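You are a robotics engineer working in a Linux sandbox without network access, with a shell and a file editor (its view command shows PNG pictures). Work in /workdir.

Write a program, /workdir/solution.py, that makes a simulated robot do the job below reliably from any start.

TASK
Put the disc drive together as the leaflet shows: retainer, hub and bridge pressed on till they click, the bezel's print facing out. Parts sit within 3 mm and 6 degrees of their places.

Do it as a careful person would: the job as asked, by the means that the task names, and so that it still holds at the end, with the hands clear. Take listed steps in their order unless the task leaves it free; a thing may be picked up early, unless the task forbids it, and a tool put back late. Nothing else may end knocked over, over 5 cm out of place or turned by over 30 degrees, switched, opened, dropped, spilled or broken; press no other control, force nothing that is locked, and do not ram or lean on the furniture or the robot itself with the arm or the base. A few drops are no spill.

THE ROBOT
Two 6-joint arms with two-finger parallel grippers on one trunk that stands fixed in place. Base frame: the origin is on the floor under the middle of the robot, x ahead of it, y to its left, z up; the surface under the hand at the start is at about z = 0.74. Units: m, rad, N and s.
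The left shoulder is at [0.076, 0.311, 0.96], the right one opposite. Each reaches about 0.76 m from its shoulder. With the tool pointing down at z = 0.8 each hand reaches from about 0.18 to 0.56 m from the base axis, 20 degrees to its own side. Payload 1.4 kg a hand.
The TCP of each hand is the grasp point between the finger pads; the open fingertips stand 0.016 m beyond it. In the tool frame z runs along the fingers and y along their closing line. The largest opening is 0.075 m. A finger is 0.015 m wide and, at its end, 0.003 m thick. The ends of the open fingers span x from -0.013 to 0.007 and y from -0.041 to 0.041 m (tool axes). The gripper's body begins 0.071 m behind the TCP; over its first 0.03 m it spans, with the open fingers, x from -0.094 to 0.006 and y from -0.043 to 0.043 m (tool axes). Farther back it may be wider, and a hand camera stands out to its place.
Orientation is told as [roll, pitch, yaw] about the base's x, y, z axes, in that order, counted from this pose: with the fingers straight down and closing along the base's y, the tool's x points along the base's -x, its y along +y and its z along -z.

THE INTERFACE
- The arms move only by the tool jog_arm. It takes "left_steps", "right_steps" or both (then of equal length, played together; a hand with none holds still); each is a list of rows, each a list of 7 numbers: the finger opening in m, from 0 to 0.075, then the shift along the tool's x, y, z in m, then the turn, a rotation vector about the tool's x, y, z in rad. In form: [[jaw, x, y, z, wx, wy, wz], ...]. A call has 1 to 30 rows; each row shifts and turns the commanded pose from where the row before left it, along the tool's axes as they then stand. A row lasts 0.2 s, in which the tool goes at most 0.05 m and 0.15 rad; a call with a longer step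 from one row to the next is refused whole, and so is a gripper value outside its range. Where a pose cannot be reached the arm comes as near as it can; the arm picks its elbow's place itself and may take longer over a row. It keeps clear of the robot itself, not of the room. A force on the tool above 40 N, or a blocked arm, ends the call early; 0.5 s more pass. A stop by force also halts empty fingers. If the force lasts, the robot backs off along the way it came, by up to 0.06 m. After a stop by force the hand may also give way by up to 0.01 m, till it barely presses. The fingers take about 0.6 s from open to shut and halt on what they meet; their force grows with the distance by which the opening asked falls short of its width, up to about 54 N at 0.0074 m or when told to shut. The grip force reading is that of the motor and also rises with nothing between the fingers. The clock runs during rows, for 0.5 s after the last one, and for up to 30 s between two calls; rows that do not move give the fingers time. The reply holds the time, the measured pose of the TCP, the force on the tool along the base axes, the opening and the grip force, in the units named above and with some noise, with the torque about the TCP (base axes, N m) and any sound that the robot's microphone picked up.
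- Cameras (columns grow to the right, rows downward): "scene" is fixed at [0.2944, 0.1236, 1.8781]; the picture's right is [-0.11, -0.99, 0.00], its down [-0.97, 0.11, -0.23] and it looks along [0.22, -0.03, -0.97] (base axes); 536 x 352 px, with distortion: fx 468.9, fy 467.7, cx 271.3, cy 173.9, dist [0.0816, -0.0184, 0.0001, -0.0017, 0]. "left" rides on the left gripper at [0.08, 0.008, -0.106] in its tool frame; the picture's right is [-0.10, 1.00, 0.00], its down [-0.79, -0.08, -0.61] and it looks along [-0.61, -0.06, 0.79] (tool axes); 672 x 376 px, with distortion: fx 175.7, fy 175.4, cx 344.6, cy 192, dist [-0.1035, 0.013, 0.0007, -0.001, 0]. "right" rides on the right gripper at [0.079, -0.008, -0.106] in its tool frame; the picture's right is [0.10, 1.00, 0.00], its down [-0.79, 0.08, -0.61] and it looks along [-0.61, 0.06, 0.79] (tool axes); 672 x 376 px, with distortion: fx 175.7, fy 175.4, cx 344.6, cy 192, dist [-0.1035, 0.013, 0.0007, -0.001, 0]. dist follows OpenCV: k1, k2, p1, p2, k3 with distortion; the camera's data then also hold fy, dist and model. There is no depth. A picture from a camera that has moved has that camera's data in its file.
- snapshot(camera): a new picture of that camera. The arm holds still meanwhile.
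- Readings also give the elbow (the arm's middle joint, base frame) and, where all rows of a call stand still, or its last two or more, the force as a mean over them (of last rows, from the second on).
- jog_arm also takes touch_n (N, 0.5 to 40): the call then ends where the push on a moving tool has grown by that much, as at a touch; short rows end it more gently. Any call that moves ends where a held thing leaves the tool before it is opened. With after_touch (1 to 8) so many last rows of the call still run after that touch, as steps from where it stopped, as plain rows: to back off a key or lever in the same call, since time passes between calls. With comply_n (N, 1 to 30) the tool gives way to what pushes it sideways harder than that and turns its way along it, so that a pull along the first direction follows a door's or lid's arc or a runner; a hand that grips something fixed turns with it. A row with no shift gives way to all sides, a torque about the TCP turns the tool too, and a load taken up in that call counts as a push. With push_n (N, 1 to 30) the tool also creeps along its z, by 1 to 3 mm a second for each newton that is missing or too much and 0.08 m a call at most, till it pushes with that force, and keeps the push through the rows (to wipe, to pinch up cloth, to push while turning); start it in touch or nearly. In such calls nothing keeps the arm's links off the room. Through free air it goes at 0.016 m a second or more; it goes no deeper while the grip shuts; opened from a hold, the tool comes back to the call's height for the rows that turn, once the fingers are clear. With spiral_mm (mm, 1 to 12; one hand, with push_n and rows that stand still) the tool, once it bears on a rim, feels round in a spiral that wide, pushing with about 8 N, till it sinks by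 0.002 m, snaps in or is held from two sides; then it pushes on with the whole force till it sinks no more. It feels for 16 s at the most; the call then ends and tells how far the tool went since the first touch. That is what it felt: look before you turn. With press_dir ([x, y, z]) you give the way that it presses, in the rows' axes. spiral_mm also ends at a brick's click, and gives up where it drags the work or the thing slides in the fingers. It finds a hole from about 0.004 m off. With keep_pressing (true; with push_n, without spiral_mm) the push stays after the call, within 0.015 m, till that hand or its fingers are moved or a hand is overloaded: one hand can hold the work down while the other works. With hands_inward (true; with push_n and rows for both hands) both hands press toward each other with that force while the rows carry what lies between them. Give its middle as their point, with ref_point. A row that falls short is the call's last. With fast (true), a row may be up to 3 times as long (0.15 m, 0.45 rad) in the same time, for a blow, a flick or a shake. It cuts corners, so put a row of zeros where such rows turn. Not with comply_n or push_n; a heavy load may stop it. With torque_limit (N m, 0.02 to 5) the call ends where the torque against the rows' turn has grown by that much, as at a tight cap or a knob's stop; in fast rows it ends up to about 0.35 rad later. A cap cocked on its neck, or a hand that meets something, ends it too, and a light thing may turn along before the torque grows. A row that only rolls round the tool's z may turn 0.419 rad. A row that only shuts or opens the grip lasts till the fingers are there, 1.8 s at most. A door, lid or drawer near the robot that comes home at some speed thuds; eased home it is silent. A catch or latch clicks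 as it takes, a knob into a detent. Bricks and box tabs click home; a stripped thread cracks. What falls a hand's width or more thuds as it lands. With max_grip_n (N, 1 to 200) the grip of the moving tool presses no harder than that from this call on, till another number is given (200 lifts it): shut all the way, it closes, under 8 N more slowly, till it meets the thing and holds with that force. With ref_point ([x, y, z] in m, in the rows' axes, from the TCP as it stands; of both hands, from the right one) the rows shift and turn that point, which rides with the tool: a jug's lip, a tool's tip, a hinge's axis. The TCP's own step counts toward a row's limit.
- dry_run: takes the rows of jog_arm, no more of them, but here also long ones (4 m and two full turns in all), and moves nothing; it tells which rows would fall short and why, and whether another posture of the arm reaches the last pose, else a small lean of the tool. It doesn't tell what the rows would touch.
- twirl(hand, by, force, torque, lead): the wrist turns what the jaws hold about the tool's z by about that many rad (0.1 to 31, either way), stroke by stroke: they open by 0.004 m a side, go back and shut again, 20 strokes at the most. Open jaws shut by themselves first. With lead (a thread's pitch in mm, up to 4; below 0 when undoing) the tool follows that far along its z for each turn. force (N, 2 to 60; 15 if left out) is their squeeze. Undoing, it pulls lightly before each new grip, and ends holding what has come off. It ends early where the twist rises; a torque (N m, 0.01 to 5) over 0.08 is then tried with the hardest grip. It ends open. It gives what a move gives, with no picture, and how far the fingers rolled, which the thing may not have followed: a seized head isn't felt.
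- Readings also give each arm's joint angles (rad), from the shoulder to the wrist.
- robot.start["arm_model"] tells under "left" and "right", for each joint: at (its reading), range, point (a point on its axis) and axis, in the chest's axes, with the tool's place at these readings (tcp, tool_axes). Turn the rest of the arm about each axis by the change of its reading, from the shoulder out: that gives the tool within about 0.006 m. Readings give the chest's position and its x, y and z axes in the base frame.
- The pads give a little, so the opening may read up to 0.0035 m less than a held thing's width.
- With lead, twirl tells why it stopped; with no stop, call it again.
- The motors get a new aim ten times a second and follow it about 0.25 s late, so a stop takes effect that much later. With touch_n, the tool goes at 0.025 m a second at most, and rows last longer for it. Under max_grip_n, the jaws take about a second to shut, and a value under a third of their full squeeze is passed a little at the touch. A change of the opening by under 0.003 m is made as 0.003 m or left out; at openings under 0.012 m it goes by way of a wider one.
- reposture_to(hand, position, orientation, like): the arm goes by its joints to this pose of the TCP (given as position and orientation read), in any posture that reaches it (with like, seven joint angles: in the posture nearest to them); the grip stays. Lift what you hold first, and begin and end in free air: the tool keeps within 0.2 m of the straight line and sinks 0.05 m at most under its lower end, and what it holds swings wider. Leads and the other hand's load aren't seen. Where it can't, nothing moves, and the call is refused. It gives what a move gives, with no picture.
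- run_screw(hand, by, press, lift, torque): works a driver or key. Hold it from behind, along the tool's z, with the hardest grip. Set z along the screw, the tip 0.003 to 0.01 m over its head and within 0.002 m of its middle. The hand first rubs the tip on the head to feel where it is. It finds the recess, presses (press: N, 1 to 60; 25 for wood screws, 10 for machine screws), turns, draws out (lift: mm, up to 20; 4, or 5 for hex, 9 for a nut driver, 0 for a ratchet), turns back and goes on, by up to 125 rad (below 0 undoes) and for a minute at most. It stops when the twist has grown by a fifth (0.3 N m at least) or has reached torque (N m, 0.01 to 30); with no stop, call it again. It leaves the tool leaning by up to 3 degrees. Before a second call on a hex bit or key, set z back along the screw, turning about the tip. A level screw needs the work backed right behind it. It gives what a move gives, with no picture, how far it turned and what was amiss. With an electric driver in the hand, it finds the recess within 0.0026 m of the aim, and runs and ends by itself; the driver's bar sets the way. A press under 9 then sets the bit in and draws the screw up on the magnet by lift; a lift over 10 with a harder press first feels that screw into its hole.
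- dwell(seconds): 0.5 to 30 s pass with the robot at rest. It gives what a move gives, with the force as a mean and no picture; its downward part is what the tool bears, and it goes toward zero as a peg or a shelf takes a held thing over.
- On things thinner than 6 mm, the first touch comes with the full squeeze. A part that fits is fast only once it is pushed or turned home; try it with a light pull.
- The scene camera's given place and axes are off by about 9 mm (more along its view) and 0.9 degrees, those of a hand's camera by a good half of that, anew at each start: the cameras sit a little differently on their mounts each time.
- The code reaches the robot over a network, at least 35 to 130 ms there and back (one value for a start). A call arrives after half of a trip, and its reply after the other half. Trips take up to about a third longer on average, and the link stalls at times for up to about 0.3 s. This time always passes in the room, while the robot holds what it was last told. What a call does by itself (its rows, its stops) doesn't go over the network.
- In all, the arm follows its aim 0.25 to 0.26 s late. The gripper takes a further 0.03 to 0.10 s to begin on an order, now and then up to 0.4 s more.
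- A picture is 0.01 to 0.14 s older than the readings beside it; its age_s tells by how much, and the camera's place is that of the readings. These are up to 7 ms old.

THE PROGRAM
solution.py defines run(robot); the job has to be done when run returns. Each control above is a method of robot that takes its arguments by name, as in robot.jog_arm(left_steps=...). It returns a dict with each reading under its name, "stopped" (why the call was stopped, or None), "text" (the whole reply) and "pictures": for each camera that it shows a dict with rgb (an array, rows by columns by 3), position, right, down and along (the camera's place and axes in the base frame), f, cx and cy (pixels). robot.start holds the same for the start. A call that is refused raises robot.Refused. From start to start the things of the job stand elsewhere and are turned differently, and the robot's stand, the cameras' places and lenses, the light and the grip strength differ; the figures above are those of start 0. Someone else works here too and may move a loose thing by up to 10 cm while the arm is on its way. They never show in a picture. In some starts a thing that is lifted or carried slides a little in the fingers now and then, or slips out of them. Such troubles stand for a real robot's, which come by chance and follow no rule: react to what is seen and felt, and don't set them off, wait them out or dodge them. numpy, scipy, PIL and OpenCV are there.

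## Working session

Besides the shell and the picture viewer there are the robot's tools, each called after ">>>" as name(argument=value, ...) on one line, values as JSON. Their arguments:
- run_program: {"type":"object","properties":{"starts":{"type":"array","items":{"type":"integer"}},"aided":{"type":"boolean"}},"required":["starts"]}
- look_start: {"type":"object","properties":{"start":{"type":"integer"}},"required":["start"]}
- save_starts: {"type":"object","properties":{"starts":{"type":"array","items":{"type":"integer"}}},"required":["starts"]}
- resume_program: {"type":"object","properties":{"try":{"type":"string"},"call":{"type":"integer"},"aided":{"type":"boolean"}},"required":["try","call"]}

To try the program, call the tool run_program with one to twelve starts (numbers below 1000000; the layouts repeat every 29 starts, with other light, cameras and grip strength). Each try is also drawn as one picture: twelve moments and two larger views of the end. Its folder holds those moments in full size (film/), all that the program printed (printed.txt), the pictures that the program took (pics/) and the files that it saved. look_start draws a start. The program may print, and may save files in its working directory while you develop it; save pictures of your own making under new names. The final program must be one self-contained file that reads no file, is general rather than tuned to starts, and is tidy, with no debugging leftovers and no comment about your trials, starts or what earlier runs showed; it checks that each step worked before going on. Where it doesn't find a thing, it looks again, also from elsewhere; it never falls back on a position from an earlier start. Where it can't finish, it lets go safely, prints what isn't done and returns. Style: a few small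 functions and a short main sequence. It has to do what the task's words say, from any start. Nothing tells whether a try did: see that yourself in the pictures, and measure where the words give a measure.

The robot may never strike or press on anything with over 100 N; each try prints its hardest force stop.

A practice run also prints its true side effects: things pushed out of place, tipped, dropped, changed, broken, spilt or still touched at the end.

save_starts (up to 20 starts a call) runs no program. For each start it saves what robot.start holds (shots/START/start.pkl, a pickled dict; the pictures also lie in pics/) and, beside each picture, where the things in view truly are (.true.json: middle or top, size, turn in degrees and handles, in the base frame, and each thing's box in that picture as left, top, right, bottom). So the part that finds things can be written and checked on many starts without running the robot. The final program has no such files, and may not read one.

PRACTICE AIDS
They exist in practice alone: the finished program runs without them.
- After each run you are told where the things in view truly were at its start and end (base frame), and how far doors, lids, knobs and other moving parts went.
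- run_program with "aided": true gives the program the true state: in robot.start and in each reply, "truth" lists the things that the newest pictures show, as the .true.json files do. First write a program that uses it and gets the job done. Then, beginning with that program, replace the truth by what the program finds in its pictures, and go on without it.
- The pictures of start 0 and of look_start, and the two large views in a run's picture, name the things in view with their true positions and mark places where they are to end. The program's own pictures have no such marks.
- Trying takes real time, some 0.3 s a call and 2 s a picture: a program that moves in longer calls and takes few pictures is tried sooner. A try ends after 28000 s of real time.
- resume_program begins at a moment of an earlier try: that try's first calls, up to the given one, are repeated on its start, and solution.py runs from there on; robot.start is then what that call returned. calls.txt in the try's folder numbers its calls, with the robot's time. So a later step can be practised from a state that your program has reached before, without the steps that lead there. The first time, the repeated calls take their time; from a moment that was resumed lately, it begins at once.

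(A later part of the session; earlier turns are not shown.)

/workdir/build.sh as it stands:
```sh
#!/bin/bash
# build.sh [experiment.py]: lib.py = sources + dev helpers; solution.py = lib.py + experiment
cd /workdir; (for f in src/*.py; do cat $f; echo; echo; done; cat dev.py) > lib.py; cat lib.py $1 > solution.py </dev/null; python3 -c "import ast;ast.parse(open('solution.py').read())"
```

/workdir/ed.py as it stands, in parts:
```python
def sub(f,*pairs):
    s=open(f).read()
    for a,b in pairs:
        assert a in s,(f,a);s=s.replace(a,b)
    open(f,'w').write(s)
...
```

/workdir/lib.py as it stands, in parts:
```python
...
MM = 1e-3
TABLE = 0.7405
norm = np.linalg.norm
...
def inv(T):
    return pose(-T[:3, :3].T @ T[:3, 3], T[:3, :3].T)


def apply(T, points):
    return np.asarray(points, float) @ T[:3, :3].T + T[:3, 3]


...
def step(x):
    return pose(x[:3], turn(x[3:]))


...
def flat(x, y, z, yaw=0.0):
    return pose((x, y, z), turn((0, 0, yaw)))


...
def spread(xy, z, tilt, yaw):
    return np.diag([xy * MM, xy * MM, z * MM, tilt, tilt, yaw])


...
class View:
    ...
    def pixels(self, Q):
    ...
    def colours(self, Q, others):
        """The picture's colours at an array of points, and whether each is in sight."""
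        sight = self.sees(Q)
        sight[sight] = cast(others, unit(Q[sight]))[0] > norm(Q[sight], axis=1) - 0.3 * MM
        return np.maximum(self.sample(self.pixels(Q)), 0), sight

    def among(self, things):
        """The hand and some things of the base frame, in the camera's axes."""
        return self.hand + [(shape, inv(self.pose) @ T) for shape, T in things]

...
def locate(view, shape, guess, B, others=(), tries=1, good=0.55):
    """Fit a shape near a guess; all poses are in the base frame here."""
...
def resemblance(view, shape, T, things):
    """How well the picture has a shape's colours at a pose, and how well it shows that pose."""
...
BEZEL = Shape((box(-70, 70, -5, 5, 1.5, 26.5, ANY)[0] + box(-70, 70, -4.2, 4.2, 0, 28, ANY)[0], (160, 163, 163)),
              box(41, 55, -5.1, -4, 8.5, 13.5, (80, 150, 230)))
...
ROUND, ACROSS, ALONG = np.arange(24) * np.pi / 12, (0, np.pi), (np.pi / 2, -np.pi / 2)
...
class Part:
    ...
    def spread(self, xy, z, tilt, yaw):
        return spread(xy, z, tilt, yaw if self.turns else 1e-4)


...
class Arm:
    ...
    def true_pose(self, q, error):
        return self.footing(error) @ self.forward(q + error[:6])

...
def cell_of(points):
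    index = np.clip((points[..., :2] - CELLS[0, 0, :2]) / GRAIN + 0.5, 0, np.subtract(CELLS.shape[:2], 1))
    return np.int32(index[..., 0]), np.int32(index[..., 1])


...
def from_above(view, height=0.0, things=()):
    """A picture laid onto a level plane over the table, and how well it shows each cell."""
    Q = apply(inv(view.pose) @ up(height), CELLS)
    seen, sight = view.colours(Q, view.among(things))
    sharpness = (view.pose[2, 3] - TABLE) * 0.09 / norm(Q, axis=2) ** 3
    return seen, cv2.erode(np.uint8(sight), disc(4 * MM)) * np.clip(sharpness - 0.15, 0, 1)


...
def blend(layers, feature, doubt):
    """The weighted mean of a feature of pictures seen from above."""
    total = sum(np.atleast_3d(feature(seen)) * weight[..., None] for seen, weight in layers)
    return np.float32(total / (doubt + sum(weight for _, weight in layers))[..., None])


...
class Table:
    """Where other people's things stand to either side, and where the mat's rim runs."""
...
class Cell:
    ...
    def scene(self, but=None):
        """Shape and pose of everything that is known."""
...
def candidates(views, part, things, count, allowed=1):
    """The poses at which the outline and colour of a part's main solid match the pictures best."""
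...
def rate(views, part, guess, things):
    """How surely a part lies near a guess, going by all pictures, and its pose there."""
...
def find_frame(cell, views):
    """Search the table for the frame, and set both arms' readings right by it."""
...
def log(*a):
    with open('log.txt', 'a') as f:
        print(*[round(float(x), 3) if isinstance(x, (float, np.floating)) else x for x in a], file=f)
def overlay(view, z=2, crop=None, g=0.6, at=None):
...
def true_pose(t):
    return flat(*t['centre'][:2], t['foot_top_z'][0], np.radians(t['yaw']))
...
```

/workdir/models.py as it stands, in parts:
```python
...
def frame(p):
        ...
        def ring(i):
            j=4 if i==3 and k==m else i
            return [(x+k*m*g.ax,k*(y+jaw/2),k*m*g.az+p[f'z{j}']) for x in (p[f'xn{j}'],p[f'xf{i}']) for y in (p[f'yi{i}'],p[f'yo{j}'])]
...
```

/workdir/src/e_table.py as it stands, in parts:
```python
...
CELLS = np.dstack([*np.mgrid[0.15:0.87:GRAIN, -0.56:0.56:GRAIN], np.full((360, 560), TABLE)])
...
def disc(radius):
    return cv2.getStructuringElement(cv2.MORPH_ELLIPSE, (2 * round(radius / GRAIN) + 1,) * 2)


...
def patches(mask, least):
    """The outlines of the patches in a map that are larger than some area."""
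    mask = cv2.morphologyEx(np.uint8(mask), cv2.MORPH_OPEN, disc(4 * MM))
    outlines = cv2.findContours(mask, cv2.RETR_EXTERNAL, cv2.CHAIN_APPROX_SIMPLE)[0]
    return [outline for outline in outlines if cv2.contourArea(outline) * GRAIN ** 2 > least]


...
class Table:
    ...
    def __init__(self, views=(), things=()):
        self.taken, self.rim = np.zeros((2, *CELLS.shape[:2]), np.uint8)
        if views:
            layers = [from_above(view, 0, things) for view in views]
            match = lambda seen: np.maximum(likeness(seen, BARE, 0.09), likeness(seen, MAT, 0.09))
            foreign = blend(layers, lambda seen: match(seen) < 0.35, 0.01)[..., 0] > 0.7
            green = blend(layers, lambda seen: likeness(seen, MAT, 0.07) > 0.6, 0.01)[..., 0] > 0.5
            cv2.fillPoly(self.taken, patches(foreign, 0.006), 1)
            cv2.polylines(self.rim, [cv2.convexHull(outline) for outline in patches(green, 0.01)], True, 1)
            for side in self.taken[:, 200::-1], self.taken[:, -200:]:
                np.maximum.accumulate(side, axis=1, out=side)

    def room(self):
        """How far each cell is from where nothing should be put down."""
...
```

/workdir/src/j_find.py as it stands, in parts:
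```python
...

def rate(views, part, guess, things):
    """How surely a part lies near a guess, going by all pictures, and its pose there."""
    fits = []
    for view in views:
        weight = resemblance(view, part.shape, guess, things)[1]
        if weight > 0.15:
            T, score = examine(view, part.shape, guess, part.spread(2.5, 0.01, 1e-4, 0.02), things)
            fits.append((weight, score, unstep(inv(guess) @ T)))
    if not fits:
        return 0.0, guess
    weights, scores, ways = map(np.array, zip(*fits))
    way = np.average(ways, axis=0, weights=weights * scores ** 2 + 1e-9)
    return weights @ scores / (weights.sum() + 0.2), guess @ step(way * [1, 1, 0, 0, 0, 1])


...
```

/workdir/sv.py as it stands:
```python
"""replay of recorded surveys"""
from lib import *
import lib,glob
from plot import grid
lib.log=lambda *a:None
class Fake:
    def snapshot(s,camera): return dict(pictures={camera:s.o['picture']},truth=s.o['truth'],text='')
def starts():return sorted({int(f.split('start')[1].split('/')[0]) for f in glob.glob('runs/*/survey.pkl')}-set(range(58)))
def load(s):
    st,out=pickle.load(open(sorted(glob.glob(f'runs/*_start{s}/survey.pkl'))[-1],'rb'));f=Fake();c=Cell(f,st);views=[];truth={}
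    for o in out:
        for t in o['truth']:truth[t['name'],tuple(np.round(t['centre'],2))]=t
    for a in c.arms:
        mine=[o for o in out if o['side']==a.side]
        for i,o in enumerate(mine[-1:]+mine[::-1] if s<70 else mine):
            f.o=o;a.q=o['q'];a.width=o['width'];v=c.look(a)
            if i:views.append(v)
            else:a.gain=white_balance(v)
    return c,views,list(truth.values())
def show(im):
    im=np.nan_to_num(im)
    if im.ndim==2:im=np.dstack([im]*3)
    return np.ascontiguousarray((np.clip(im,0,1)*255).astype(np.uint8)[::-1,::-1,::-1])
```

```bash
cd /workdir; sleep 100; cat v/an0.txt | tail -4; cat > t.py <<'E'
from sv import *
import sys,os
def cached(s):
    c,V,tr=load(s);f=f'v/frame{s}.pkl'
    if os.path.exists(f):
        c.frame.pose,errs,poses=pickle.load(open(f,'rb'))
        for a,e in zip(c.arms,errs):a.error=e
        for v,p in zip(V,poses):v.pose=p
    else:
        find_frame(c,V);pickle.dump((c.frame.pose,[a.error for a in c.arms],[v.pose for v in V]),open(f,'wb'))
    return c,V,tr
if __name__=='__main__':
  ims=[]
  for s in map(int,sys.argv[1:]):
    c,V,tr=cached(s);T=Table(V,c.scene())
    L=[from_above(v,0,c.scene()) for v in V];im=blend(L,lambda s:s,0.001)
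    im[cv2.morphologyEx(T.taken,cv2.MORPH_GRADIENT,np.ones((2,2)))>0]=(1,0,0);im[T.rim>0]=(0,1,0)
    t=[t for t in tr if 'bezel' in t['name']][0];print(s,t)
    im[cell_of(apply(true_pose(t),BEZEL.points))]=(0,0,1)
    ims.append(show(im))
  cv2.imwrite('v/a.png',cv2.resize(np.vstack([np.hstack(ims[:2]),np.hstack(ims[2:])]),None,fx=1.4,fy=1.4))
E
python3 t.py 136 75 78 111
```

```text
    [46, 65, 28, 28, 25, 18] 9 1.89 | 0.0 | 
81 23 18 52 fra 0:3,-0 blu 30:4 blu 28:3 ora 29:1 ora 23:4 whi 56:3 yel 31:3 gre 60:3 ret 39:3 dec 39:5,-0 hub 30:6 bri 62:3,179 cla 60:3 bez 41:3,-0
    [41, 63, 23, 26, 42, 41] 9 0.28 | -0.05 | 
83 25 14 48 fra 0:3,-0 blu 31:2 blu 31:2 ora 34:4 ora 29:2 whi 60:2 yel 33:1 gre 41:0 ret 48:2 dec 46:4,0 hub 44:2 bri 59:3,179 cla 63:3 bez 31:2,-2
136 {'name': 'front bezel', 'centre': [0.749, -0.334, 0.755], 'size': [0.14, 0.01, 0.028], 'yaw': -72.0, 'tilt': 0, 'foot_top_z': [0.741, 0.769]}
75 {'name': 'front bezel', 'centre': [0.738, -0.346, 0.755], 'size': [0.14, 0.01, 0.028], 'yaw': 22.0, 'tilt': 1, 'foot_top_z': [0.74, 0.77]}
78 {'name': 'front bezel', 'centre': [0.749, -0.334, 0.755], 'size': [0.14, 0.01, 0.028], 'yaw': -72.0, 'tilt': 0, 'foot_top_z': [0.741, 0.769]}
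111 {'name': 'front bezel', 'centre': [0.657, -0.277, 0.746], 'size': [0.14, 0.01, 0.028], 'yaw': 4.0, 'tilt': 85, 'foot_top_z': [0.74, 0.753]}
```

View /workdir/v/a.png

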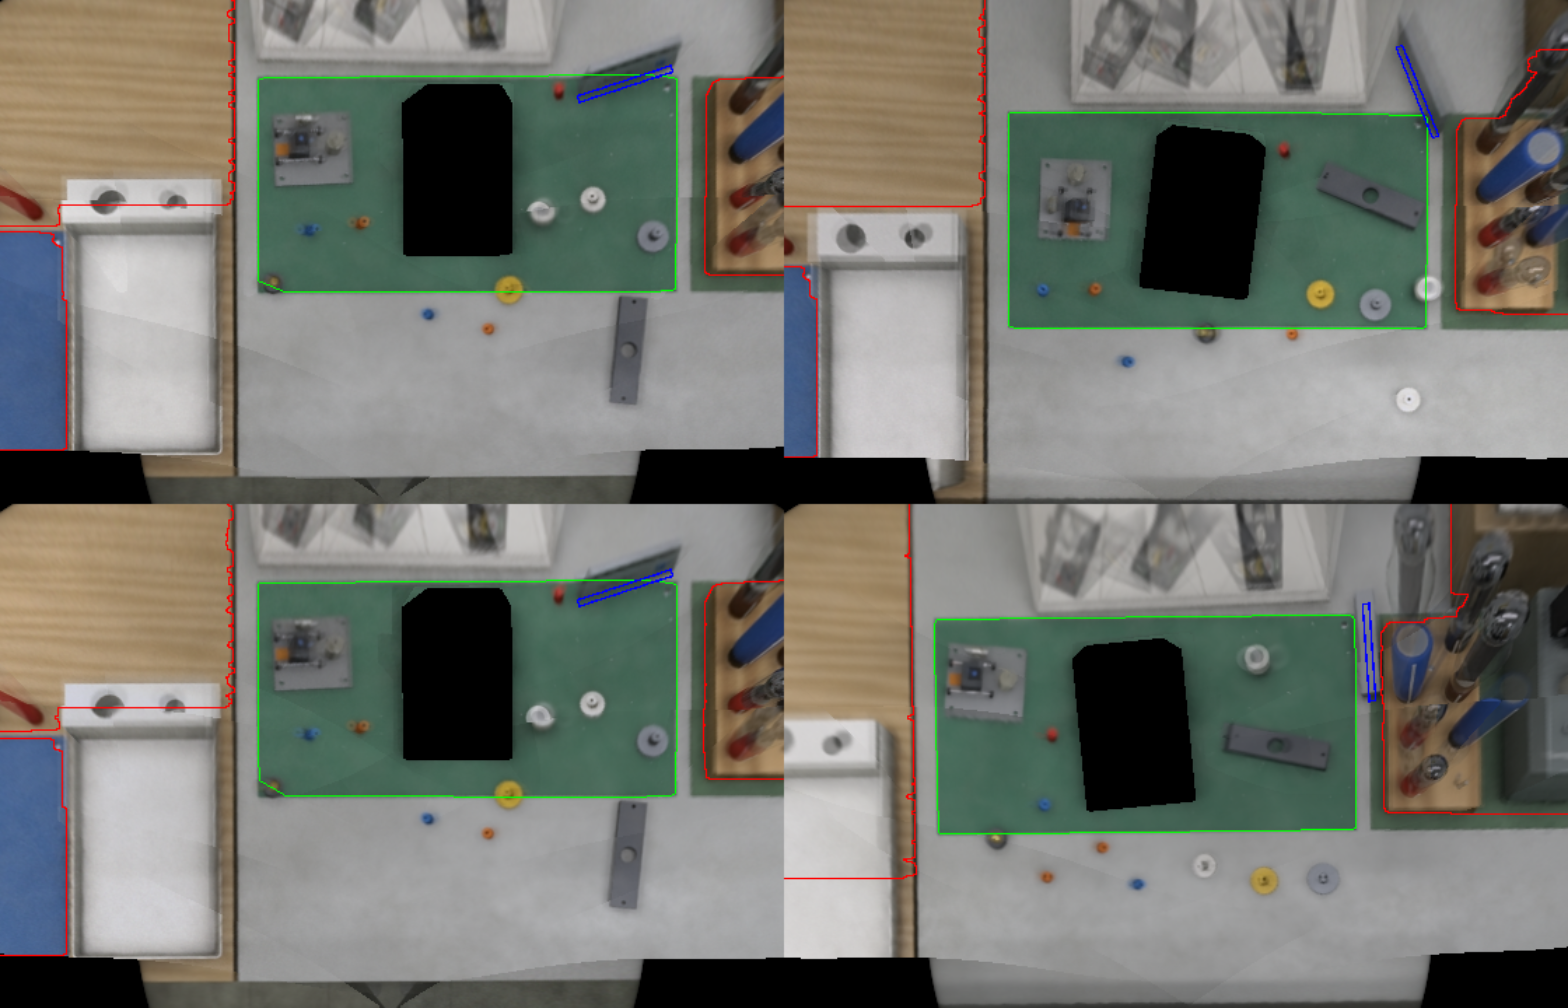

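```bash
cd /workdir; cat ed.py; cat >> sv.py <<'E'
def cached(s):
    c,V,tr=load(s);f=f'v/frame{s}.pkl'
    if os.path.exists(f):
        c.frame.pose,errs,poses=pickle.load(open(f,'rb'))
        for a,e in zip(c.arms,errs):a.error=e
        for v,p in zip(V,poses):v.pose=p
    else:
        find_frame(c,V);pickle.dump((c.frame.pose,[a.error for a in c.arms],[v.pose for v in V]),open(f,'wb'))
    return c,V,tr
E
python3 - <<'E'
from ed import *
sub('src/e_table.py','''            cv2.fillPoly(self.taken, patches(foreign, 0.006), 1)
''','''            for outline in patches(foreign, 0.006):
                first, _, width, _ = cv2.boundingRect(outline)
                if first == 0 or first + width == foreign.shape[1]:
                    self.taken[:, first:first + width] = 1
''')
sub('src/e_table.py','''            for side in self.taken[:, 200::-1], self.taken[:, -200:]:
                np.maximum.accumulate(side, axis=1, out=side)
''','')
E
./build.sh; cat > t.py <<'E'
from sv import *
import sys
for s in starts()[int(sys.argv[1])::2]:
    c,V,tr=cached(s);T=Table(V,c.scene());things=c.scene()
    free=CELLS[0,T.taken[0]==0,1];rim=CELLS[T.rim>0]
    ys=[]
    for p in c.parts:
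        for t in tr:
            if t['name'].endswith(p.name): ys+=list(apply(true_pose(t),p.shape.corners))
    ys=np.array(ys)
    print(s,s%29,'free',free[[0,-1]].round(3)*1e3,'parts y',(ys[:,1].min()*1e3).round(),(ys[:,1].max()*1e3).round(),'x',(ys[:,0].min()*1e3).round(),(ys[:,0].max()*1e3).round(),'mat',rim.min(0)[:2]*1e3,rim.max(0)[:2]*1e3,end=' | ')
    p=c.parts[-1];t=[t for t in tr if 'bezel' in t['name']][0]
    for g in candidates(V,p,things,6,1-cv2.erode(T.taken,disc(0.02))):
        d=norm(g[:2,3]-t['centre'][:2])*1e3
        print(f"{'*' if d<15 else ''}{candidates.score*100:.0f}/{max(rate(V,p,g@flat(0,0,0,y),things)[0] for y in ACROSS)*100:.0f}",end=' ')
    print(flush=True)
E
export OMP_NUM_THREADS=1; (python3 t.py 0 > v/an0.txt 2>&1 &) ; timeout 570 python3 t.py 1 > v/an1.txt 2>&1; sleep 5; cat v/an0.txt v/an1.txt
```

```text
def sub(f,*pairs):
    s=open(f).read()
    for a,b in pairs:
        assert a in s,(f,a);s=s.replace(a,b)
    open(f,'w').write(s)
def between(f,a,b,new):
    s=open(f).read();i=s.index(a);j=s.index(b,i) if b else len(s);open(f,'w').write(s[:i]+new+s[j:])
58 0 free [-560.  558.] parts y -320.0 208.0 x 262.0 738.0 mat [ 452. -360.] [758. 240.] | *47/46 43/27 42/16 36/25 33/26 32/22 
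60 2 free [-560.  558.] parts y -364.0 228.0 x 254.0 692.0 mat [ 398. -362.] [708. 238.] | *56/44 36/23 35/29 34/31 32/19 31/16 
62 4 free [-560.  558.] parts y -183.0 424.0 x 327.0 726.0 mat [ 398. -154.] [708. 446.] | *38/40 30/25 30/21 26/16 26/20 25/11 
64 6 free [-560.  558.] parts y -214.0 378.0 x 325.0 750.0 mat [ 448. -210.] [758. 390.] | *50/45 27/20 27/19 27/22 26/13 25/18 
66 8 free [-560.  558.] parts y -258.0 310.0 x 195.0 746.0 mat [ 400. -260.] [708. 342.] | *60/35 33/18 32/17 30/18 29/17 28/15 
68 10 free [-560.  558.] parts y -287.0 331.0 x 242.0 688.0 mat [ 402. -264.] [708. 336.] | *52/40 30/21 29/25 29/20 28/23 28/25 
70 12 free [-560.  558.] parts y -377.0 247.0 x 365.0 728.0 mat [ 452. -360.] [758. 240.] | *63/59 47/19 42/25 38/22 35/23 33/28 
73 15 free [-560.  558.] parts y -181.0 413.0 x 262.0 662.0 mat [ 400. -156.] [712. 442.] | *63/44 31/21 31/21 30/18 29/22 29/11 
75 17 free [-560.  558.] parts y -377.0 198.0 x 281.0 805.0 mat [ 400. -360.] [708. 238.] | 39/27 36/24 35/22 34/20 34/18 34/32 
77 19 free [-560.  558.] parts y -226.0 394.0 x 281.0 708.0 mat [ 396. -208.] [706. 392.] | *60/44 32/22 32/23 30/24 30/21 28/22 
79 21 free [-560.  558.] parts y -280.0 339.0 x 310.0 666.0 mat [ 398. -260.] [706. 340.] | *67/43 31/23 30/22 30/18 29/23 27/26 
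81 23 free [-560.  558.] parts y -258.0 334.0 x 305.0 815.0 mat [ 400. -256.] [708. 344.] | *32/41 31/16 29/18 28/18 27/21 27/11 
83 25 free [-560.  558.] parts y -308.0 288.0 x 320.0 740.0 mat [ 452. -310.] [758. 290.] | 33/19 33/22 30/15 *27/31 26/22 26/24 
85 27 free [-560.  558.] parts y -371.0 231.0 x 230.0 680.0 mat [ 402. -360.] [710. 240.] | *40/27 36/17 34/15 30/20 30/21 29/20 
59 1 free [-560.  558.] parts y -273.0 329.0 x 345.0 745.0 mat [ 398. -260.] [710. 338.] | *52/42 29/17 28/18 28/17 28/17 27/21 
61 3 free [-560.  558.] parts y -328.0 263.0 x 311.0 716.0 mat [ 452. -308.] [756. 290.] | *49/43 45/21 37/18 36/20 34/5 26/19 
63 5 free [-560.  558.] parts y -146.0 442.0 x 275.0 689.0 mat [ 400. -158.] [708. 440.] | *63/53 29/23 29/24 28/21 27/22 27/16 
65 7 free [-560.  558.] parts y -367.0 203.0 x 251.0 751.0 mat [ 400. -354.] [708. 246.] | 39/21 *38/47 35/17 30/22 30/19 30/22 
67 9 free [-560.  558.] parts y -245.0 424.0 x 299.0 694.0 mat [ 398. -262.] [706. 338.] | *52/63 32/18 32/21 31/21 31/21 29/29 
69 11 free [-560.  558.] parts y -232.0 350.0 x 270.0 650.0 mat [ 398. -206.] [706. 392.] | *65/39 34/24 29/14 28/16 28/19 27/18 
71 13 free [-560.  558.] parts y -363.0 234.0 x 235.0 695.0 mat [ 400. -362.] [706. 236.] | 40/23 *36/36 36/19 35/27 33/22 33/22 
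74 16 free [-560.  558.] parts y -217.0 354.0 x 275.0 703.0 mat [ 400. -210.] [708. 390.] | *49/39 28/20 27/18 27/21 26/17 26/19 
76 18 free [-560.  558.] parts y -327.0 290.0 x 251.0 669.0 mat [ 400. -310.] [710. 290.] | *48/48 32/17 30/15 28/18 26/14 26/16 
78 20 free [-560.  558.] parts y -402.0 182.0 x 288.0 775.0 mat [ 450. -408.] [760. 190.] | 43/24 39/24 37/19 37/14 36/26 36/17 
80 22 free [-560.  558.] parts y -335.0 267.0 x 304.0 713.0 mat [ 452. -314.] [758. 288.] | *60/51 37/23 37/20 36/15 32/17 32/21 
82 24 free [-560.  558.] parts y -287.0 327.0 x 309.0 727.0 mat [ 396. -258.] [708. 342.] | 32/20 30/15 30/20 28/19 28/20 28/19 
84 26 free [-560.  558.] parts y -367.0 258.0 x 254.0 728.0 mat [ 402. -360.] [708. 238.] | *41/37 34/19 31/21 29/20 28/20 28/21 
86 28 free [-560.  558.] parts y -311.0 301.0 x 272.0 695.0 mat [ 398. -312.] [708. 288.] | *65/52 33/23 31/15 30/21 27/25 27/22 
136 20 free [-560.  558.] parts y -402.0 182.0 x 288.0 775.0 mat [ 452. -408.] [762. 190.] | 41/25 38/24 38/15 37/25 36/33 35/18 Traceback (most recent call last):
  File "<stdin>", line 2, in <module>
  File "/workdir/ed.py", line 3, in sub
    for a,b in pairs:
        ^^^
ValueError: too many values to unpack (expected 2)
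```

```bash
cd /workdir; python3 - <<'E'
from ed import *
sub('src/e_table.py',('''            cv2.fillPoly(self.taken, patches(foreign, 0.006), 1)
''','''            for outline in patches(foreign, 0.006):
                first, _, width, _ = cv2.boundingRect(outline)
                if first == 0 or first + width == foreign.shape[1]:
                    self.taken[:, first:first + width] = 1
'''),('''            for side in self.taken[:, 200::-1], self.taken[:, -200:]:
                np.maximum.accumulate(side, axis=1, out=side)
''',''))
sub('t.py',('''for y in ACROSS)*100:.0f}",end=' ')''','''for y in ACROSS)*100:.0f}@{g[0,3]*100:.0f},{g[1,3]*100:.0f}",end=' ')'''),
("print(flush=True)","print('true',round(rate(V,p,flat(*t['centre'][:2],TABLE,np.radians(t['yaw'])),things)[0],2),flush=True)"),
(""",'x',(ys[:,0].min()*1e3).round(),(ys[:,0].max()*1e3).round(),'mat',rim.min(0)[:2]*1e3,rim.max(0)[:2]*1e3""",""),("things,6,","things,5,"))
E
./build.sh; export OMP_NUM_THREADS=1; (python3 t.py 0 > v/an0.txt 2>&1 &) ; timeout 570 python3 t.py 1 > v/an1.txt 2>&1; sleep 8; cat v/an0.txt v/an1.txt
```

```text
58 0 free [-398.  268.] parts y -320.0 208.0 | *47/46@71,-26 32/22@33,-24 28/11@27,26 27/29@72,-22 27/19@73,-16 true 0.45
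60 2 free [-400.  270.] parts y -364.0 228.0 | *56/44@57,-28 31/21@32,-28 29/20@71,-19 28/14@46,-35 27/12@36,-26 true 0.43
62 4 free [-282.  472.] parts y -183.0 424.0 | *38/40@66,-16 30/25@70,0 30/21@38,32 26/16@46,43 26/20@76,35 true 0.29
64 6 free [-392.  418.] parts y -214.0 378.0 | *50/45@72,-9 27/22@74,-5 26/18@52,44 25/18@51,-23 25/22@20,-2 true 0.43
66 8 free [-400.  370.] parts y -258.0 310.0 | *60/35@67,-19 32/17@70,-8 28/15@75,27 28/19@38,29 28/18@47,39 true 0.33
68 10 free [-302.  366.] parts y -287.0 331.0 | *52/40@67,-13 30/21@70,18 29/25@68,1 29/20@47,39 28/23@68,-8 true 0.35
70 12 free [-398.  270.] parts y -377.0 247.0 | *63/59@54,-28 30/13@27,26 28/21@75,-21 28/27@50,-27 27/15@65,24 true 0.59
73 15 free [-290.  470.] parts y -181.0 413.0 | *63/44@64,-3 31/21@70,-5 31/21@38,38 30/18@70,23 29/22@70,3 true 0.43
75 17 free [-400.  270.] parts y -377.0 198.0 | 34/20@70,-21 31/23@70,8 *30/42@74,-35 29/15@75,-27 28/16@68,-25 true 0.43
77 19 free [-346.  416.] parts y -226.0 394.0 | *60/44@66,-11 32/22@69,-5 32/23@69,23 30/24@76,30 30/21@38,33 true 0.42
79 21 free [-394.  366.] parts y -280.0 339.0 | *67/43@66,-21 31/23@70,-13 29/23@70,14 27/26@70,-2 27/25@70,7 true 0.42
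81 23 free [-394.  374.] parts y -258.0 334.0 | *32/41@75,-23 31/16@68,17 29/18@38,25 28/19@47,39 27/21@70,-9 true 0.42
83 25 free [-350.  318.] parts y -308.0 288.0 | 33/22@73,-6 *27/31@73,-21 26/22@74,-15 26/24@73,3 26/25@73,-1 true 0.33
85 27 free [-396.  270.] parts y -371.0 231.0 | *40/27@68,-28 29/20@70,8 28/21@71,-20 27/21@71,-13 27/16@46,-35 true 0.25
111 24 free [-394.  368.] parts y -287.0 327.0 | 29/21@70,-16 28/19@68,-5 27/20@68,-1 26/20@46,39 25/17@68,-10 true 0.2
59 1 free [-300.  366.] parts y -273.0 329.0 | *52/42@66,-20 28/17@69,20 27/21@68,-9 27/17@75,25 27/22@38,29 true 0.4
61 3 free [-348.  320.] parts y -328.0 263.0 | *49/43@66,-18 26/14@52,-32 25/17@29,31 24/12@50,29 24/29@69,-16 true 0.44
63 5 free [-292.  466.] parts y -146.0 442.0 | *63/53@46,-7 29/23@70,10 29/24@76,43 28/21@38,38 27/22@68,6 true 0.53
65 7 free [-392.  274.] parts y -367.0 203.0 | *38/47@69,-32 30/19@69,8 30/22@69,-20 26/16@46,-34 26/28@69,-1 true 0.36
67 9 free [-300.  366.] parts y -245.0 424.0 | *52/63@34,-10 32/21@69,20 31/21@69,-8 29/21@47,39 29/29@69,11 true 0.62
69 11 free [-342.  420.] parts y -232.0 350.0 | *65/39@64,-7 34/24@69,-3 29/14@46,38 28/16@70,25 28/19@69,1 true 0.38
71 13 free [-400.  266.] parts y -363.0 234.0 | *36/36@68,-29 33/22@68,-9 33/22@68,-14 29/21@68,-4 29/21@69,14 true 0.36
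74 16 free [-348.  420.] parts y -217.0 354.0 | *49/39@67,-10 28/20@38,33 27/18@68,3 27/21@65,-14 26/17@48,44 true 0.38
76 18 free [-350.  320.] parts y -327.0 290.0 | *48/48@31,-17 32/17@70,-17 28/18@70,-12 26/14@46,-31 26/15@68,-7 true 0.48
78 20 free [-446.  222.] parts y -402.0 182.0 | 31/23@36,-35 30/24@75,-17 29/11@27,22 *29/41@75,-33 27/15@36,-31 true 0.39
80 22 free [-352.  318.] parts y -335.0 267.0 | *60/51@51,-19 25/24@47,-19 25/18@32,31 24/20@65,-33 24/17@65,28 true 0.52
82 24 free [-294.  368.] parts y -287.0 327.0 | 32/20@70,-16 28/19@70,-12 28/20@70,-5 28/19@69,12 27/20@69,4 true 0.2
84 26 free [-398.  268.] parts y -367.0 258.0 | *41/37@68,-31 31/21@71,-13 29/20@70,16 28/21@71,-9 26/20@70,4 true 0.36
86 28 free [-350.  318.] parts y -311.0 301.0 | *65/52@53,-16 30/21@69,-15 27/25@69,-6 27/22@70,12 27/15@47,-32 true 0.48
136 20 free [-448.  222.] parts y -402.0 182.0 | *33/39@75,-33 29/26@75,-17 29/29@36,-35 28/13@29,22 27/19@65,-41 true 0.37
```

```bash
cd /workdir; cat > t.py <<'E'
from sv import *
import sys
rows=[]
for s in starts()[int(sys.argv[1])::2]:
    c,V,tr=cached(s);T=Table(V,c.scene());things=c.scene()
    p=c.parts[-1];t=[t for t in tr if 'bezel' in t['name']][0]
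    for g in candidates(V,p,things,8,1-cv2.erode(T.taken,disc(0.02))):
        d=norm(g[:2,3]-t['centre'][:2])*1e3
        sc,G=max((rate(V,p,g@flat(0,0,0,y),things) for y in ACROSS),key=lambda a:a[0])
        rows.append((s,d,candidates.score,sc,G))
pickle.dump(rows,open(f'v/cand{sys.argv[1]}.pkl','wb'))
E
export OMP_NUM_THREADS=1; (python3 t.py 0 > v/an0.txt 2>&1 &) ; timeout 570 python3 t.py 1 > v/an1.txt 2>&1; sleep 8; cat v/an0.txt v/an1.txt
cat > t2.py <<'E'
from sv import *
rows=sum((pickle.load(open(f'v/cand{i}.pkl','rb')) for i in (0,1)),[])
T=sorted([r for r in rows if r[1]<15],key=lambda r:r[3])[:5];F=sorted([r for r in rows if r[1]>80],key=lambda r:-r[3])[:5]
ims=[]
for s,d,cs,sc,G in T+F:
    c,V,tr=cached(s);p=c.parts[-1];things=c.scene();row=[]
    for v in sorted(V,key=lambda v:-resemblance(v,BEZEL,G,things)[1])[:5]:
        v.shown=[];Tt,q,_=locate(v,BEZEL,G,p.spread(2.5,.01,1e-4,.02),things);l,w=resemblance(v,BEZEL,Tt,things)
        im=overlay(v,2,(300,150),g=1);cv2.putText(im,f'{s} {sc:.2f} q{q:.2f} l{l:.2f} w{w:.2f}',(2,12),0,.45,(0,255,255));row.append(im)
    ims.append(np.hstack(row))
cv2.imwrite('v/a.png',np.vstack(ims))
E
python3 t2.py
```

```text
(no output)
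```

View /workdir/v/a.png

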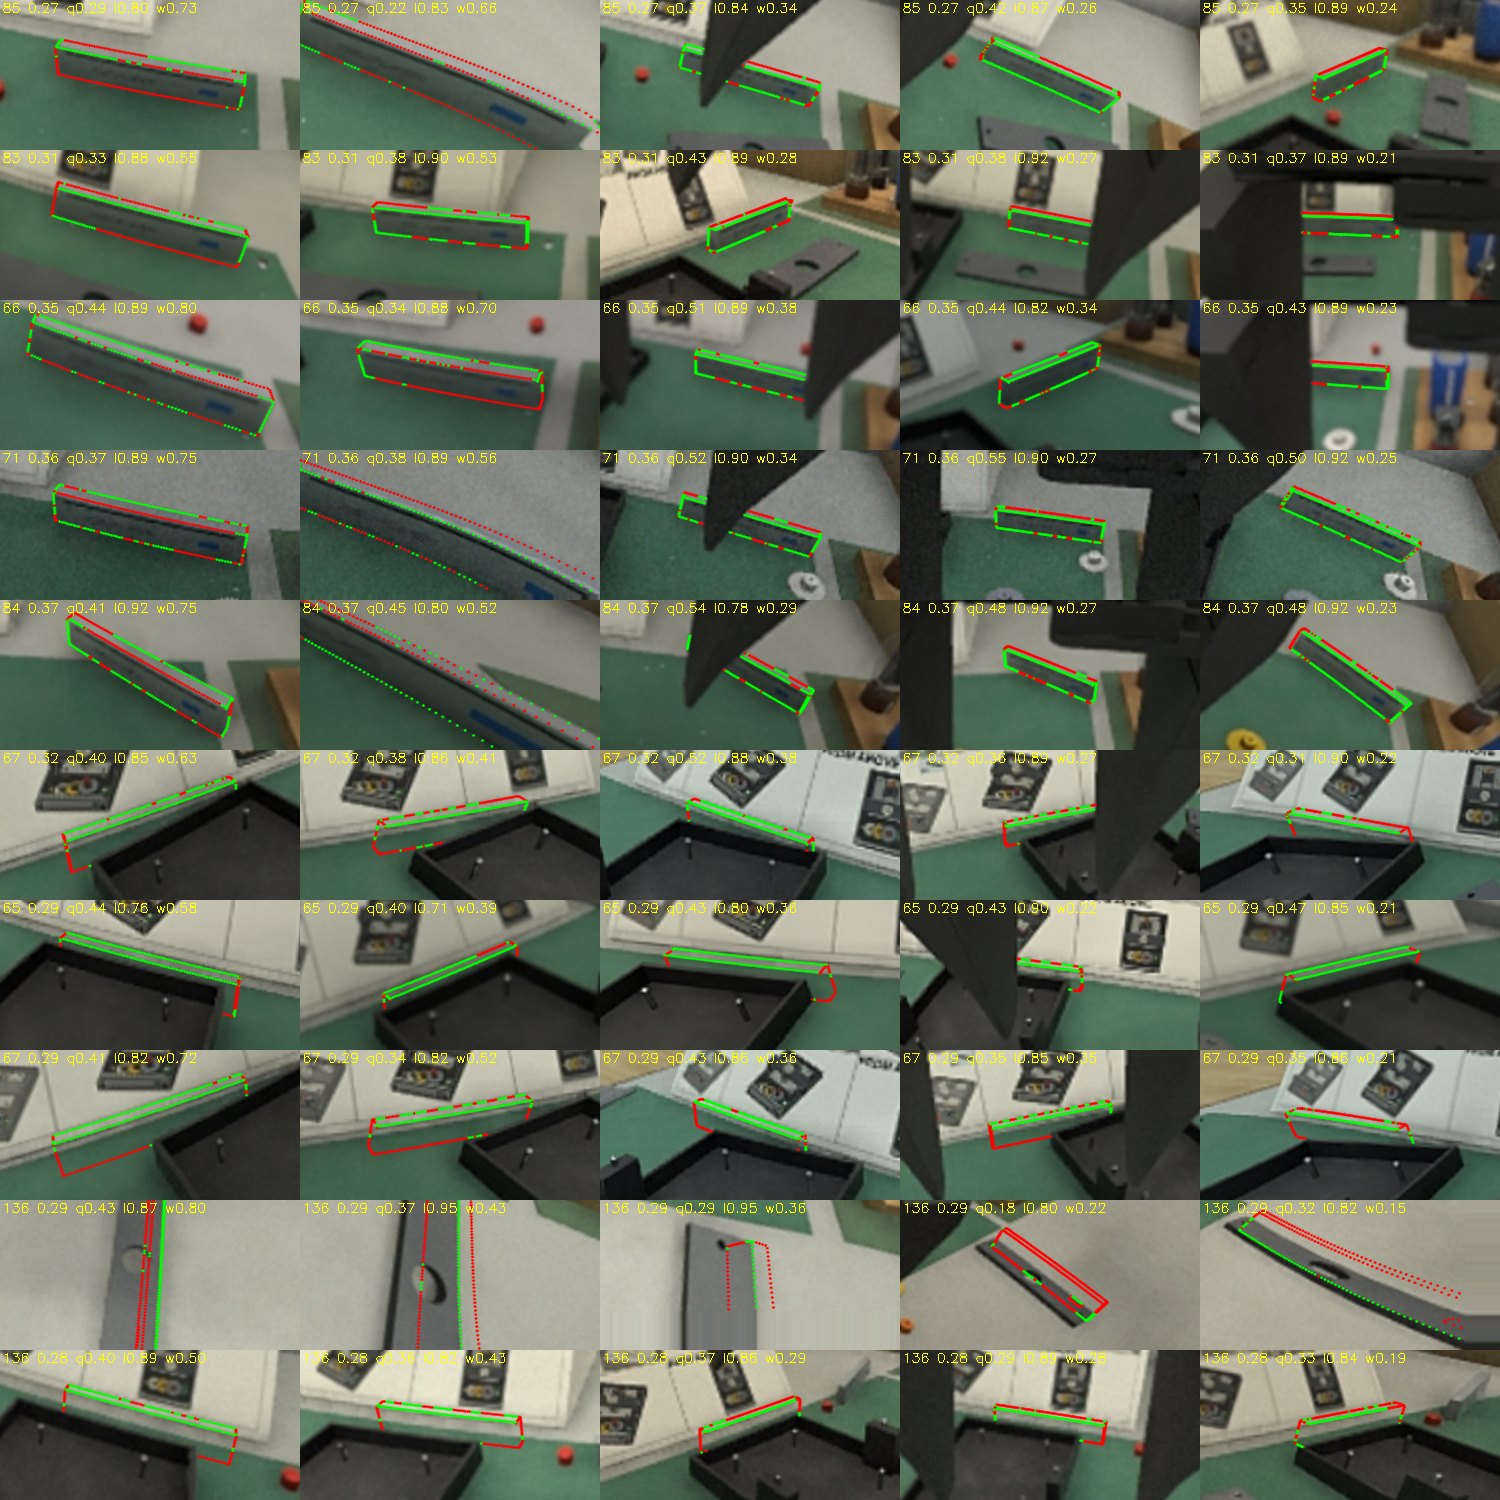

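```bash
cd /workdir; cat > t2.py <<'E'
from sv import *
rows=sum((pickle.load(open(f'v/cand{i}.pkl','rb')) for i in (0,1)),[])
def ending(views,shape,T,things):
    length=shape.corners[:,0].max();ring=shape.skin[:200]*[0,1,1];out=[]
    for k in(-1,1):
        P=ring[None]+np.outer(k*(length+np.r_[-12:-3:2,4:13:2]*MM),[1,0,0])[:,None]
        tot=w=0
        for v in views:
            seen,sight=v.colours(apply(inv(v.pose)@T,P),v.among([(shape,T),*things]))
            ok=sight[:5].all(0)&v.colours(apply(inv(v.pose)@T,P),v.among(things))[1].all(0)
            d=np.log((seen[:5].mean(0)+.05)/(seen[5:].mean(0)+.05))
            like=np.exp(-.5*((d.mean(1)/.12)**2+d.var(1)/.03**2))
            ww=1/norm((inv(v.pose)@T)[:3,3])**2
            tot+=ww*(1-like)[ok].sum();w+=ww*ok.sum()
        out.append(tot/(w+100))
    return np.array(out)
last=None
for s,d,cs,sc,G in sorted(rows,key=lambda r:r[0]):
    if s!=last:c,V,tr=cached(s);print('\n',s,end=' ');last=s
    e=ending(V,BEZEL,G,c.scene())
    print(f"{'*' if d<15 else '~' if d<80 else ''}{sc*100:.0f}:{e[0]*100:.0f},{e[1]*100:.0f}",end='  ')
E
python3 t2.py
```

```text
 58 *46:92,73  22:60,18  11:14,77  ~29:9,52  19:44,78  21:69,1  16:13,27  12:29,32  
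 59 *42:89,82  17:6,23  21:26,16  17:58,26  22:83,90  22:21,19  12:11,36  22:11,16  
 60 *44:87,90  21:15,6  20:13,8  14:62,6  12:27,38  23:4,13  15:12,24  18:14,3  
 61 *43:88,83  14:50,8  17:4,48  12:12,11  ~29:8,62  12:32,34  14:4,48  21:2,0  
 62 *40:48,87  25:24,7  21:19,49  16:14,64  20:23,60  19:10,19  19:22,54  20:9,4  
 63 *53:76,90  23:11,9  24:23,62  21:1,77  22:33,10  ~28:96,4  24:5,9  14:13,68  
 64 *45:72,84  ~22:32,6  18:63,4  18:60,12  22:1,1  22:1,1  18:90,26  23:47,17  
 65 *47:74,52  19:7,12  22:40,12  16:55,69  28:10,15  12:21,38  25:9,10  29:16,6  
 66 *35:86,79  17:18,9  15:27,60  19:45,91  18:94,9  20:10,14  14:33,41  19:5,20  
 67 *63:77,76  21:10,20  21:11,24  21:86,9  29:21,8  17:20,55  32:28,10  19:10,16  
 68 *40:89,74  21:7,19  25:71,12  20:69,4  ~23:9,23  21:60,18  22:5,29  16:1,91  
 69 *39:92,86  ~24:15,5  14:17,53  16:5,23  19:7,5  18:5,7  18:9,5  18:9,10  
 70 *59:81,85  13:72,14  21:15,14  ~27:74,9  15:17,16  ~33:15,45  19:10,63  22:7,13  
 71 *36:77,73  22:55,28  22:69,34  21:31,12  21:8,39  24:20,15  16:64,11  16:16,35  
 73 *44:92,84  ~21:20,7  21:1,81  18:7,19  22:8,4  20:20,6  22:14,7  17:19,67  
 74 *39:87,70  20:1,88  18:60,10  ~21:59,5  17:88,15  ~23:10,19  16:9,26  19:4,4  
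 75 20:27,7  23:10,16  *42:71,57  ~15:63,18  16:43,7  25:8,11  15:42,4  21:14,10  
 76 *48:72,73  17:15,9  18:7,5  14:54,3  15:4,11  13:63,20  15:85,9  15:9,12  
 77 *44:91,83  ~22:15,7  23:9,22  24:21,50  21:4,90  22:9,7  ~22:92,9  18:83,6  
 78 23:76,59  24:41,6  11:17,76  *41:66,57  15:84,58  20:27,2  12:8,42  23:12,15  
 79 *43:93,83  23:15,9  23:6,17  26:6,5  25:5,6  18:81,13  24:9,4  25:4,5  
 80 *51:81,93  ~24:1,9  18:8,16  20:8,38  17:15,15  22:1,1  17:96,27  16:18,47  
 81 *41:74,45  16:10,11  18:1,88  19:85,9  21:28,5  11:14,62  17:7,7  18:8,5  
 82 20:31,7  19:9,4  20:7,9  19:6,10  20:4,6  21:3,12  12:59,34  13:11,39  
 83 22:54,6  *31:69,65  ~22:10,25  24:7,12  25:31,9  24:6,14  19:6,51  13:11,10  
 84 *37:94,77  21:23,6  20:3,46  21:8,8  20:10,3  21:7,6  13:5,6  21:4,9  
 85 *27:75,72  20:5,16  21:11,3  21:15,4  16:65,9  ~12:83,20  13:7,10  22:2,47  
 86 *52:84,89  21:15,7  25:10,9  22:15,17  15:53,12  18:1,90  21:7,11  ~23:7,7  
 111 21:30,10  19:3,7  20:4,9  20:62,3  17:8,7  14:9,11  23:8,7  17:3,7  
 136 *39:66,62  26:39,7  29:68,80  13:19,10  19:6,34  12:36,6  28:11,6  16:4,59  
```

```bash
cd /workdir; cat > t2.py <<'E'
from sv import *
ims=[]
for s in (82,111):
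    c,V,tr=cached(s);t=[t for t in tr if 'bezel' in t['name']][0];G=flat(*t['centre'][:2],TABLE,np.radians(t['yaw']));row=[]
    print(t)
    for v in sorted(V,key=lambda v:-resemblance(v,BEZEL,G,c.scene())[1])[:3]:
        at=v.pixels(apply(inv(v.pose),t['centre']))
        row.append(overlay(v,3,(520,520),g=1,at=at))
    ims.append(np.hstack(row))
cv2.imwrite('v/a.png',np.vstack(ims))
E
python3 t2.py; ls shots/24/pics; python3 -c "
import json
for t in json.load(open([f for f in __import__('glob').glob('/workdir/shots/24/pics/*scene*.true.json')][0])):print(t)" | cut -c1-250 | head -30
```

```text
{'name': 'front bezel', 'centre': [0.657, -0.277, 0.746], 'size': [0.14, 0.01, 0.028], 'yaw': 4.0, 'tilt': 85, 'foot_top_z': [0.74, 0.753]}
{'name': 'front bezel', 'centre': [0.657, -0.277, 0.746], 'size': [0.14, 0.01, 0.028], 'yaw': 4.0, 'tilt': 85, 'foot_top_z': [0.74, 0.753]}
000_left.json
000_left.png
000_left.true.json
000_right.json
000_right.png
000_right.true.json
000_scene.json
000_scene.png
000_scene.true.json
time_s
things
```

View /workdir/v/a.png

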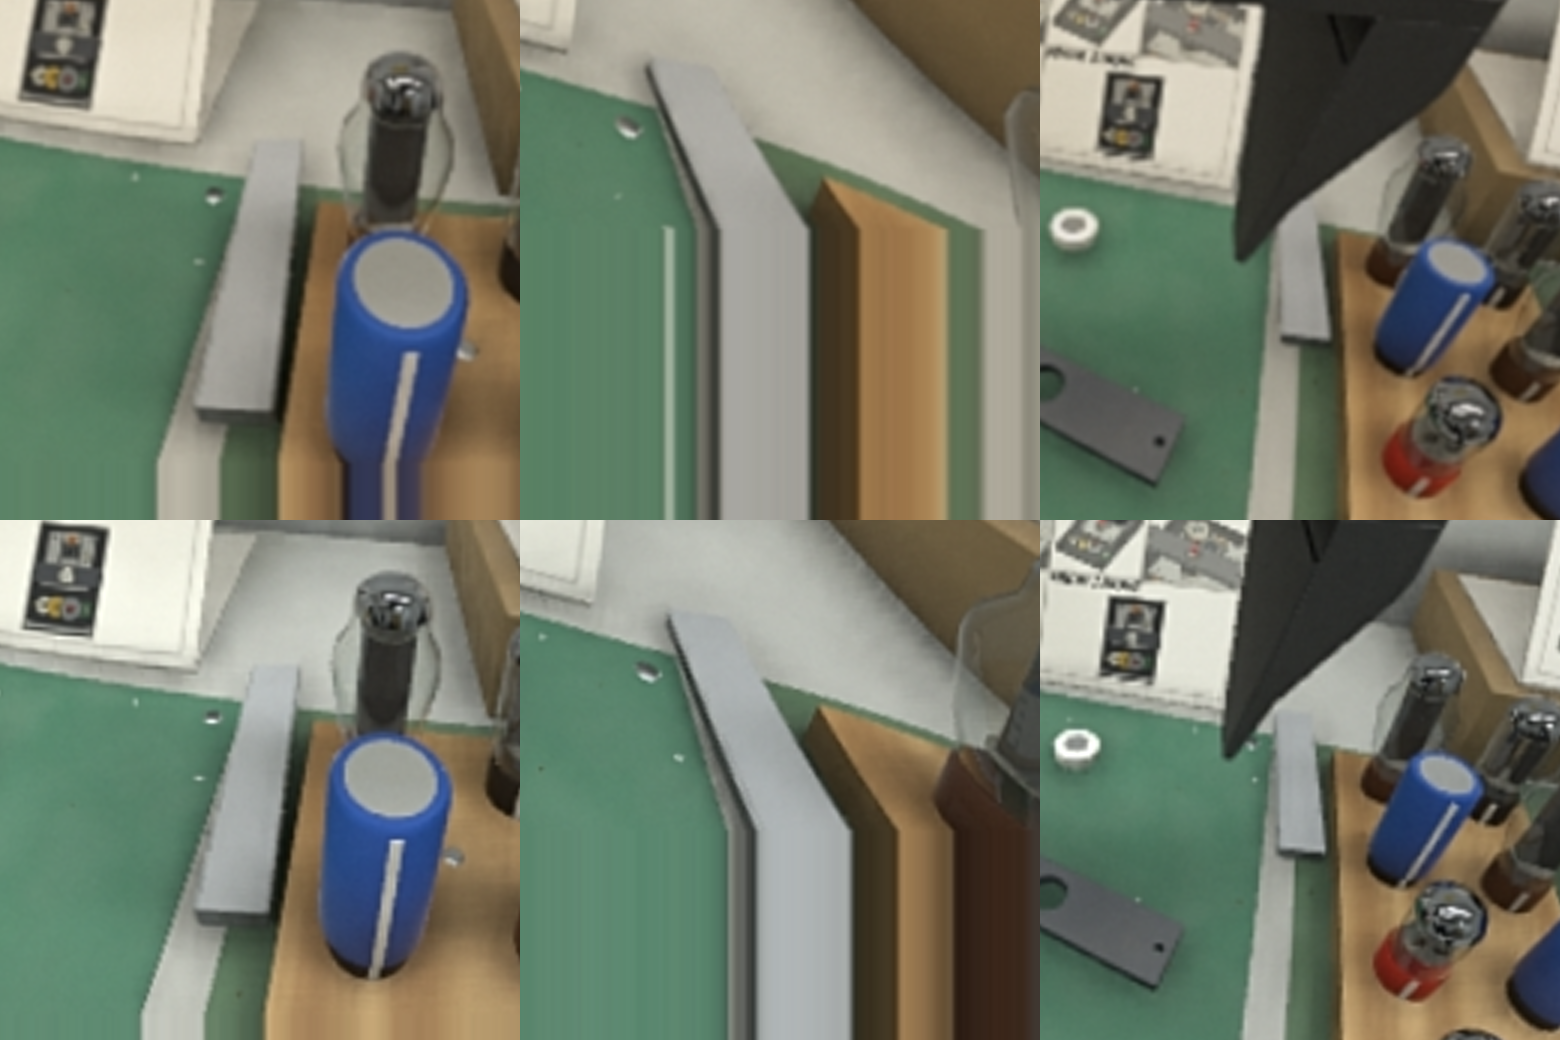

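```bash
cd /workdir; python3 - <<'E'
from ed import *
sub('src/e_table.py',('''            for outline in patches(foreign, 0.006):
                first, _, width, _ = cv2.boundingRect(outline)
                if first == 0 or first + width == foreign.shape[1]:
                    self.taken[:, first:first + width] = 1
''','''            self.taken[:] = cv2.fillPoly(self.taken, patches(foreign & (CELLS[..., 0] < 0.75), 0.006), 1).any(0)
'''),('''True, 1)

    def room''','''True, 1)
            for side in self.taken[:, 200::-1], self.taken[:, -200:]:
                np.maximum.accumulate(side, axis=1, out=side)

    def room'''))
sub('src/j_find.py',('''def rate(views''','''def ends_there(views, shape, T, things):
    """How much the pictures change at both ends of a long part; the edge of a mat or a sheet runs on."""
    reach = shape.corners[:, 0].max() + np.r_[-12:-3:2, 4:13:2] * MM
    points = shape.skin[:200] * [0, 1, 1] + np.outer(np.r_[reach, -reach], (1, 0, 0))[:, None]
    change, total = 50, 100
    for view in views:
        Q = apply(inv(view.pose) @ T, points)
        seen, sight = view.colours(Q, view.among([(shape, T), *things]))
        d = np.diff(np.log(seen.reshape(2, 2, 5, -1, 3).mean(2) + 0.05), axis=1)[:, 0]
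        weight = sight.reshape(2, 10, -1).all(1) / norm(Q.mean((0, 1))) ** 2
        change += (weight * -np.expm1(-0.5 * ((d.mean(2) / 0.12) ** 2 + d.var(2) / 0.03 ** 2))).sum(1)
        total += weight.sum(1)
    return min(change / total)


def rate(views'''),
('''    return weights @ scores / (weights.sum() + 0.2), guess @ step(way * [1, 1, 0, 0, 0, 1])
''','''    score, T = weights @ scores / (weights.sum() + 0.2), guess @ step(way * [1, 1, 0, 0, 0, 1])
    return score * (ends_there(views, BEZEL, T, things) if part.shape is BEZEL else 1), T
'''))
E
./build.sh; cat lg.sh tr.sh; ls runs | tail -40 | tr '\n' ' '; grep -n "STEP\|TROUBLE" runs/018_start120/log.txt | cut -c1-200
```

```text
#!/bin/bash
# lg.sh run_start pattern_from [n] : log from the first match on, without nudges
awk -v p="$2" '$0~p{f=1} f' runs/$1/log.txt | grep -v "nudge\|moved" | sed -E 's/^ +look ([0-9]+) call ([0-9]+) t [0-9.]+ (.)[a-z]+ q False.*/L\1c\2/; s/^ +look ([0-9]+) call ([0-9]+) t [0-9.]+ (.)[a-z]+ (q [0-9.]+ odd [0-9]+).*/L\1c\2 \4/; s/ +/ /g; s/([0-9]\.[0-9])[0-9]([] ])/\1\2/g' | awk '/^L[0-9]/{printf "%s",$0;next}1' | head -${3:-40} | cut -c1-${4:-170}
#!/bin/bash
# tr.sh run_start k n : the n log lines before the k-th trouble
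./lg.sh $1 mount 100000 900 | awk -v k=$2 '{print} /^TROUBLE/{if(++c==k)exit}' | tail -${3:-20} | sed -E "s/'persist', //; s/ hole \[[^]]*\]//; s/'//g; s/\(the readings are from after the stop\)//g; s/; the commanded pose is now the measured one//g" | cut -c1-${4:-170}
016_start93 016_start96 017_start116 017_start117 017_start118 017_start119 017_start120 017_start121 017_start122 017_start124 017_start125 017_start126 018_start117 018_start120 018_start121 018_start122 018_start124 018_start125 018_start127 018_start128 018_start130 018_start136 019_start70 019_start71 019_start73 019_start74 019_start75 019_start76 019_start77 019_start78 019_start79 020_start111 020_start136 020_start80 020_start81 020_start82 020_start83 020_start84 020_start85 020_start86 3:STEP blue damper 0
243:STEP blue damper 0
255:TROUBLE the blue damper is not where it was ['persist', 'mount', 'shift', 'take', 'reach_for', 'line_up', '<lambda>', 'sight']
256:STEP blue damper 1
396:STEP orange damper 0
538:STEP orange damper 0
602:STEP white gear 0
665:STEP yellow gear 0
718:STEP grey gear 0
775:STEP retainer 0
830:STEP deck 0
925:TROUBLE stopped in row 5 (left hand): the held thing left the tool; the commanded pose is now the measured one ['persist', 'mount', 'seat_part', 'go_over', 'rise', 'glide', 'follow', 'play']
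926:STEP deck 1
976:TROUBLE stopped in row 6 (left hand): the held thing left the tool; the commanded pose is now the measured one ['persist', 'mount', 'seat_part', 'go_over', 'rise', 'glide', 'follow', 'play']
977:STEP deck 2
1053:STEP hub 0
1120:STEP bridge 0
1223:STEP clamp 0
1272:STEP bezel 0
```

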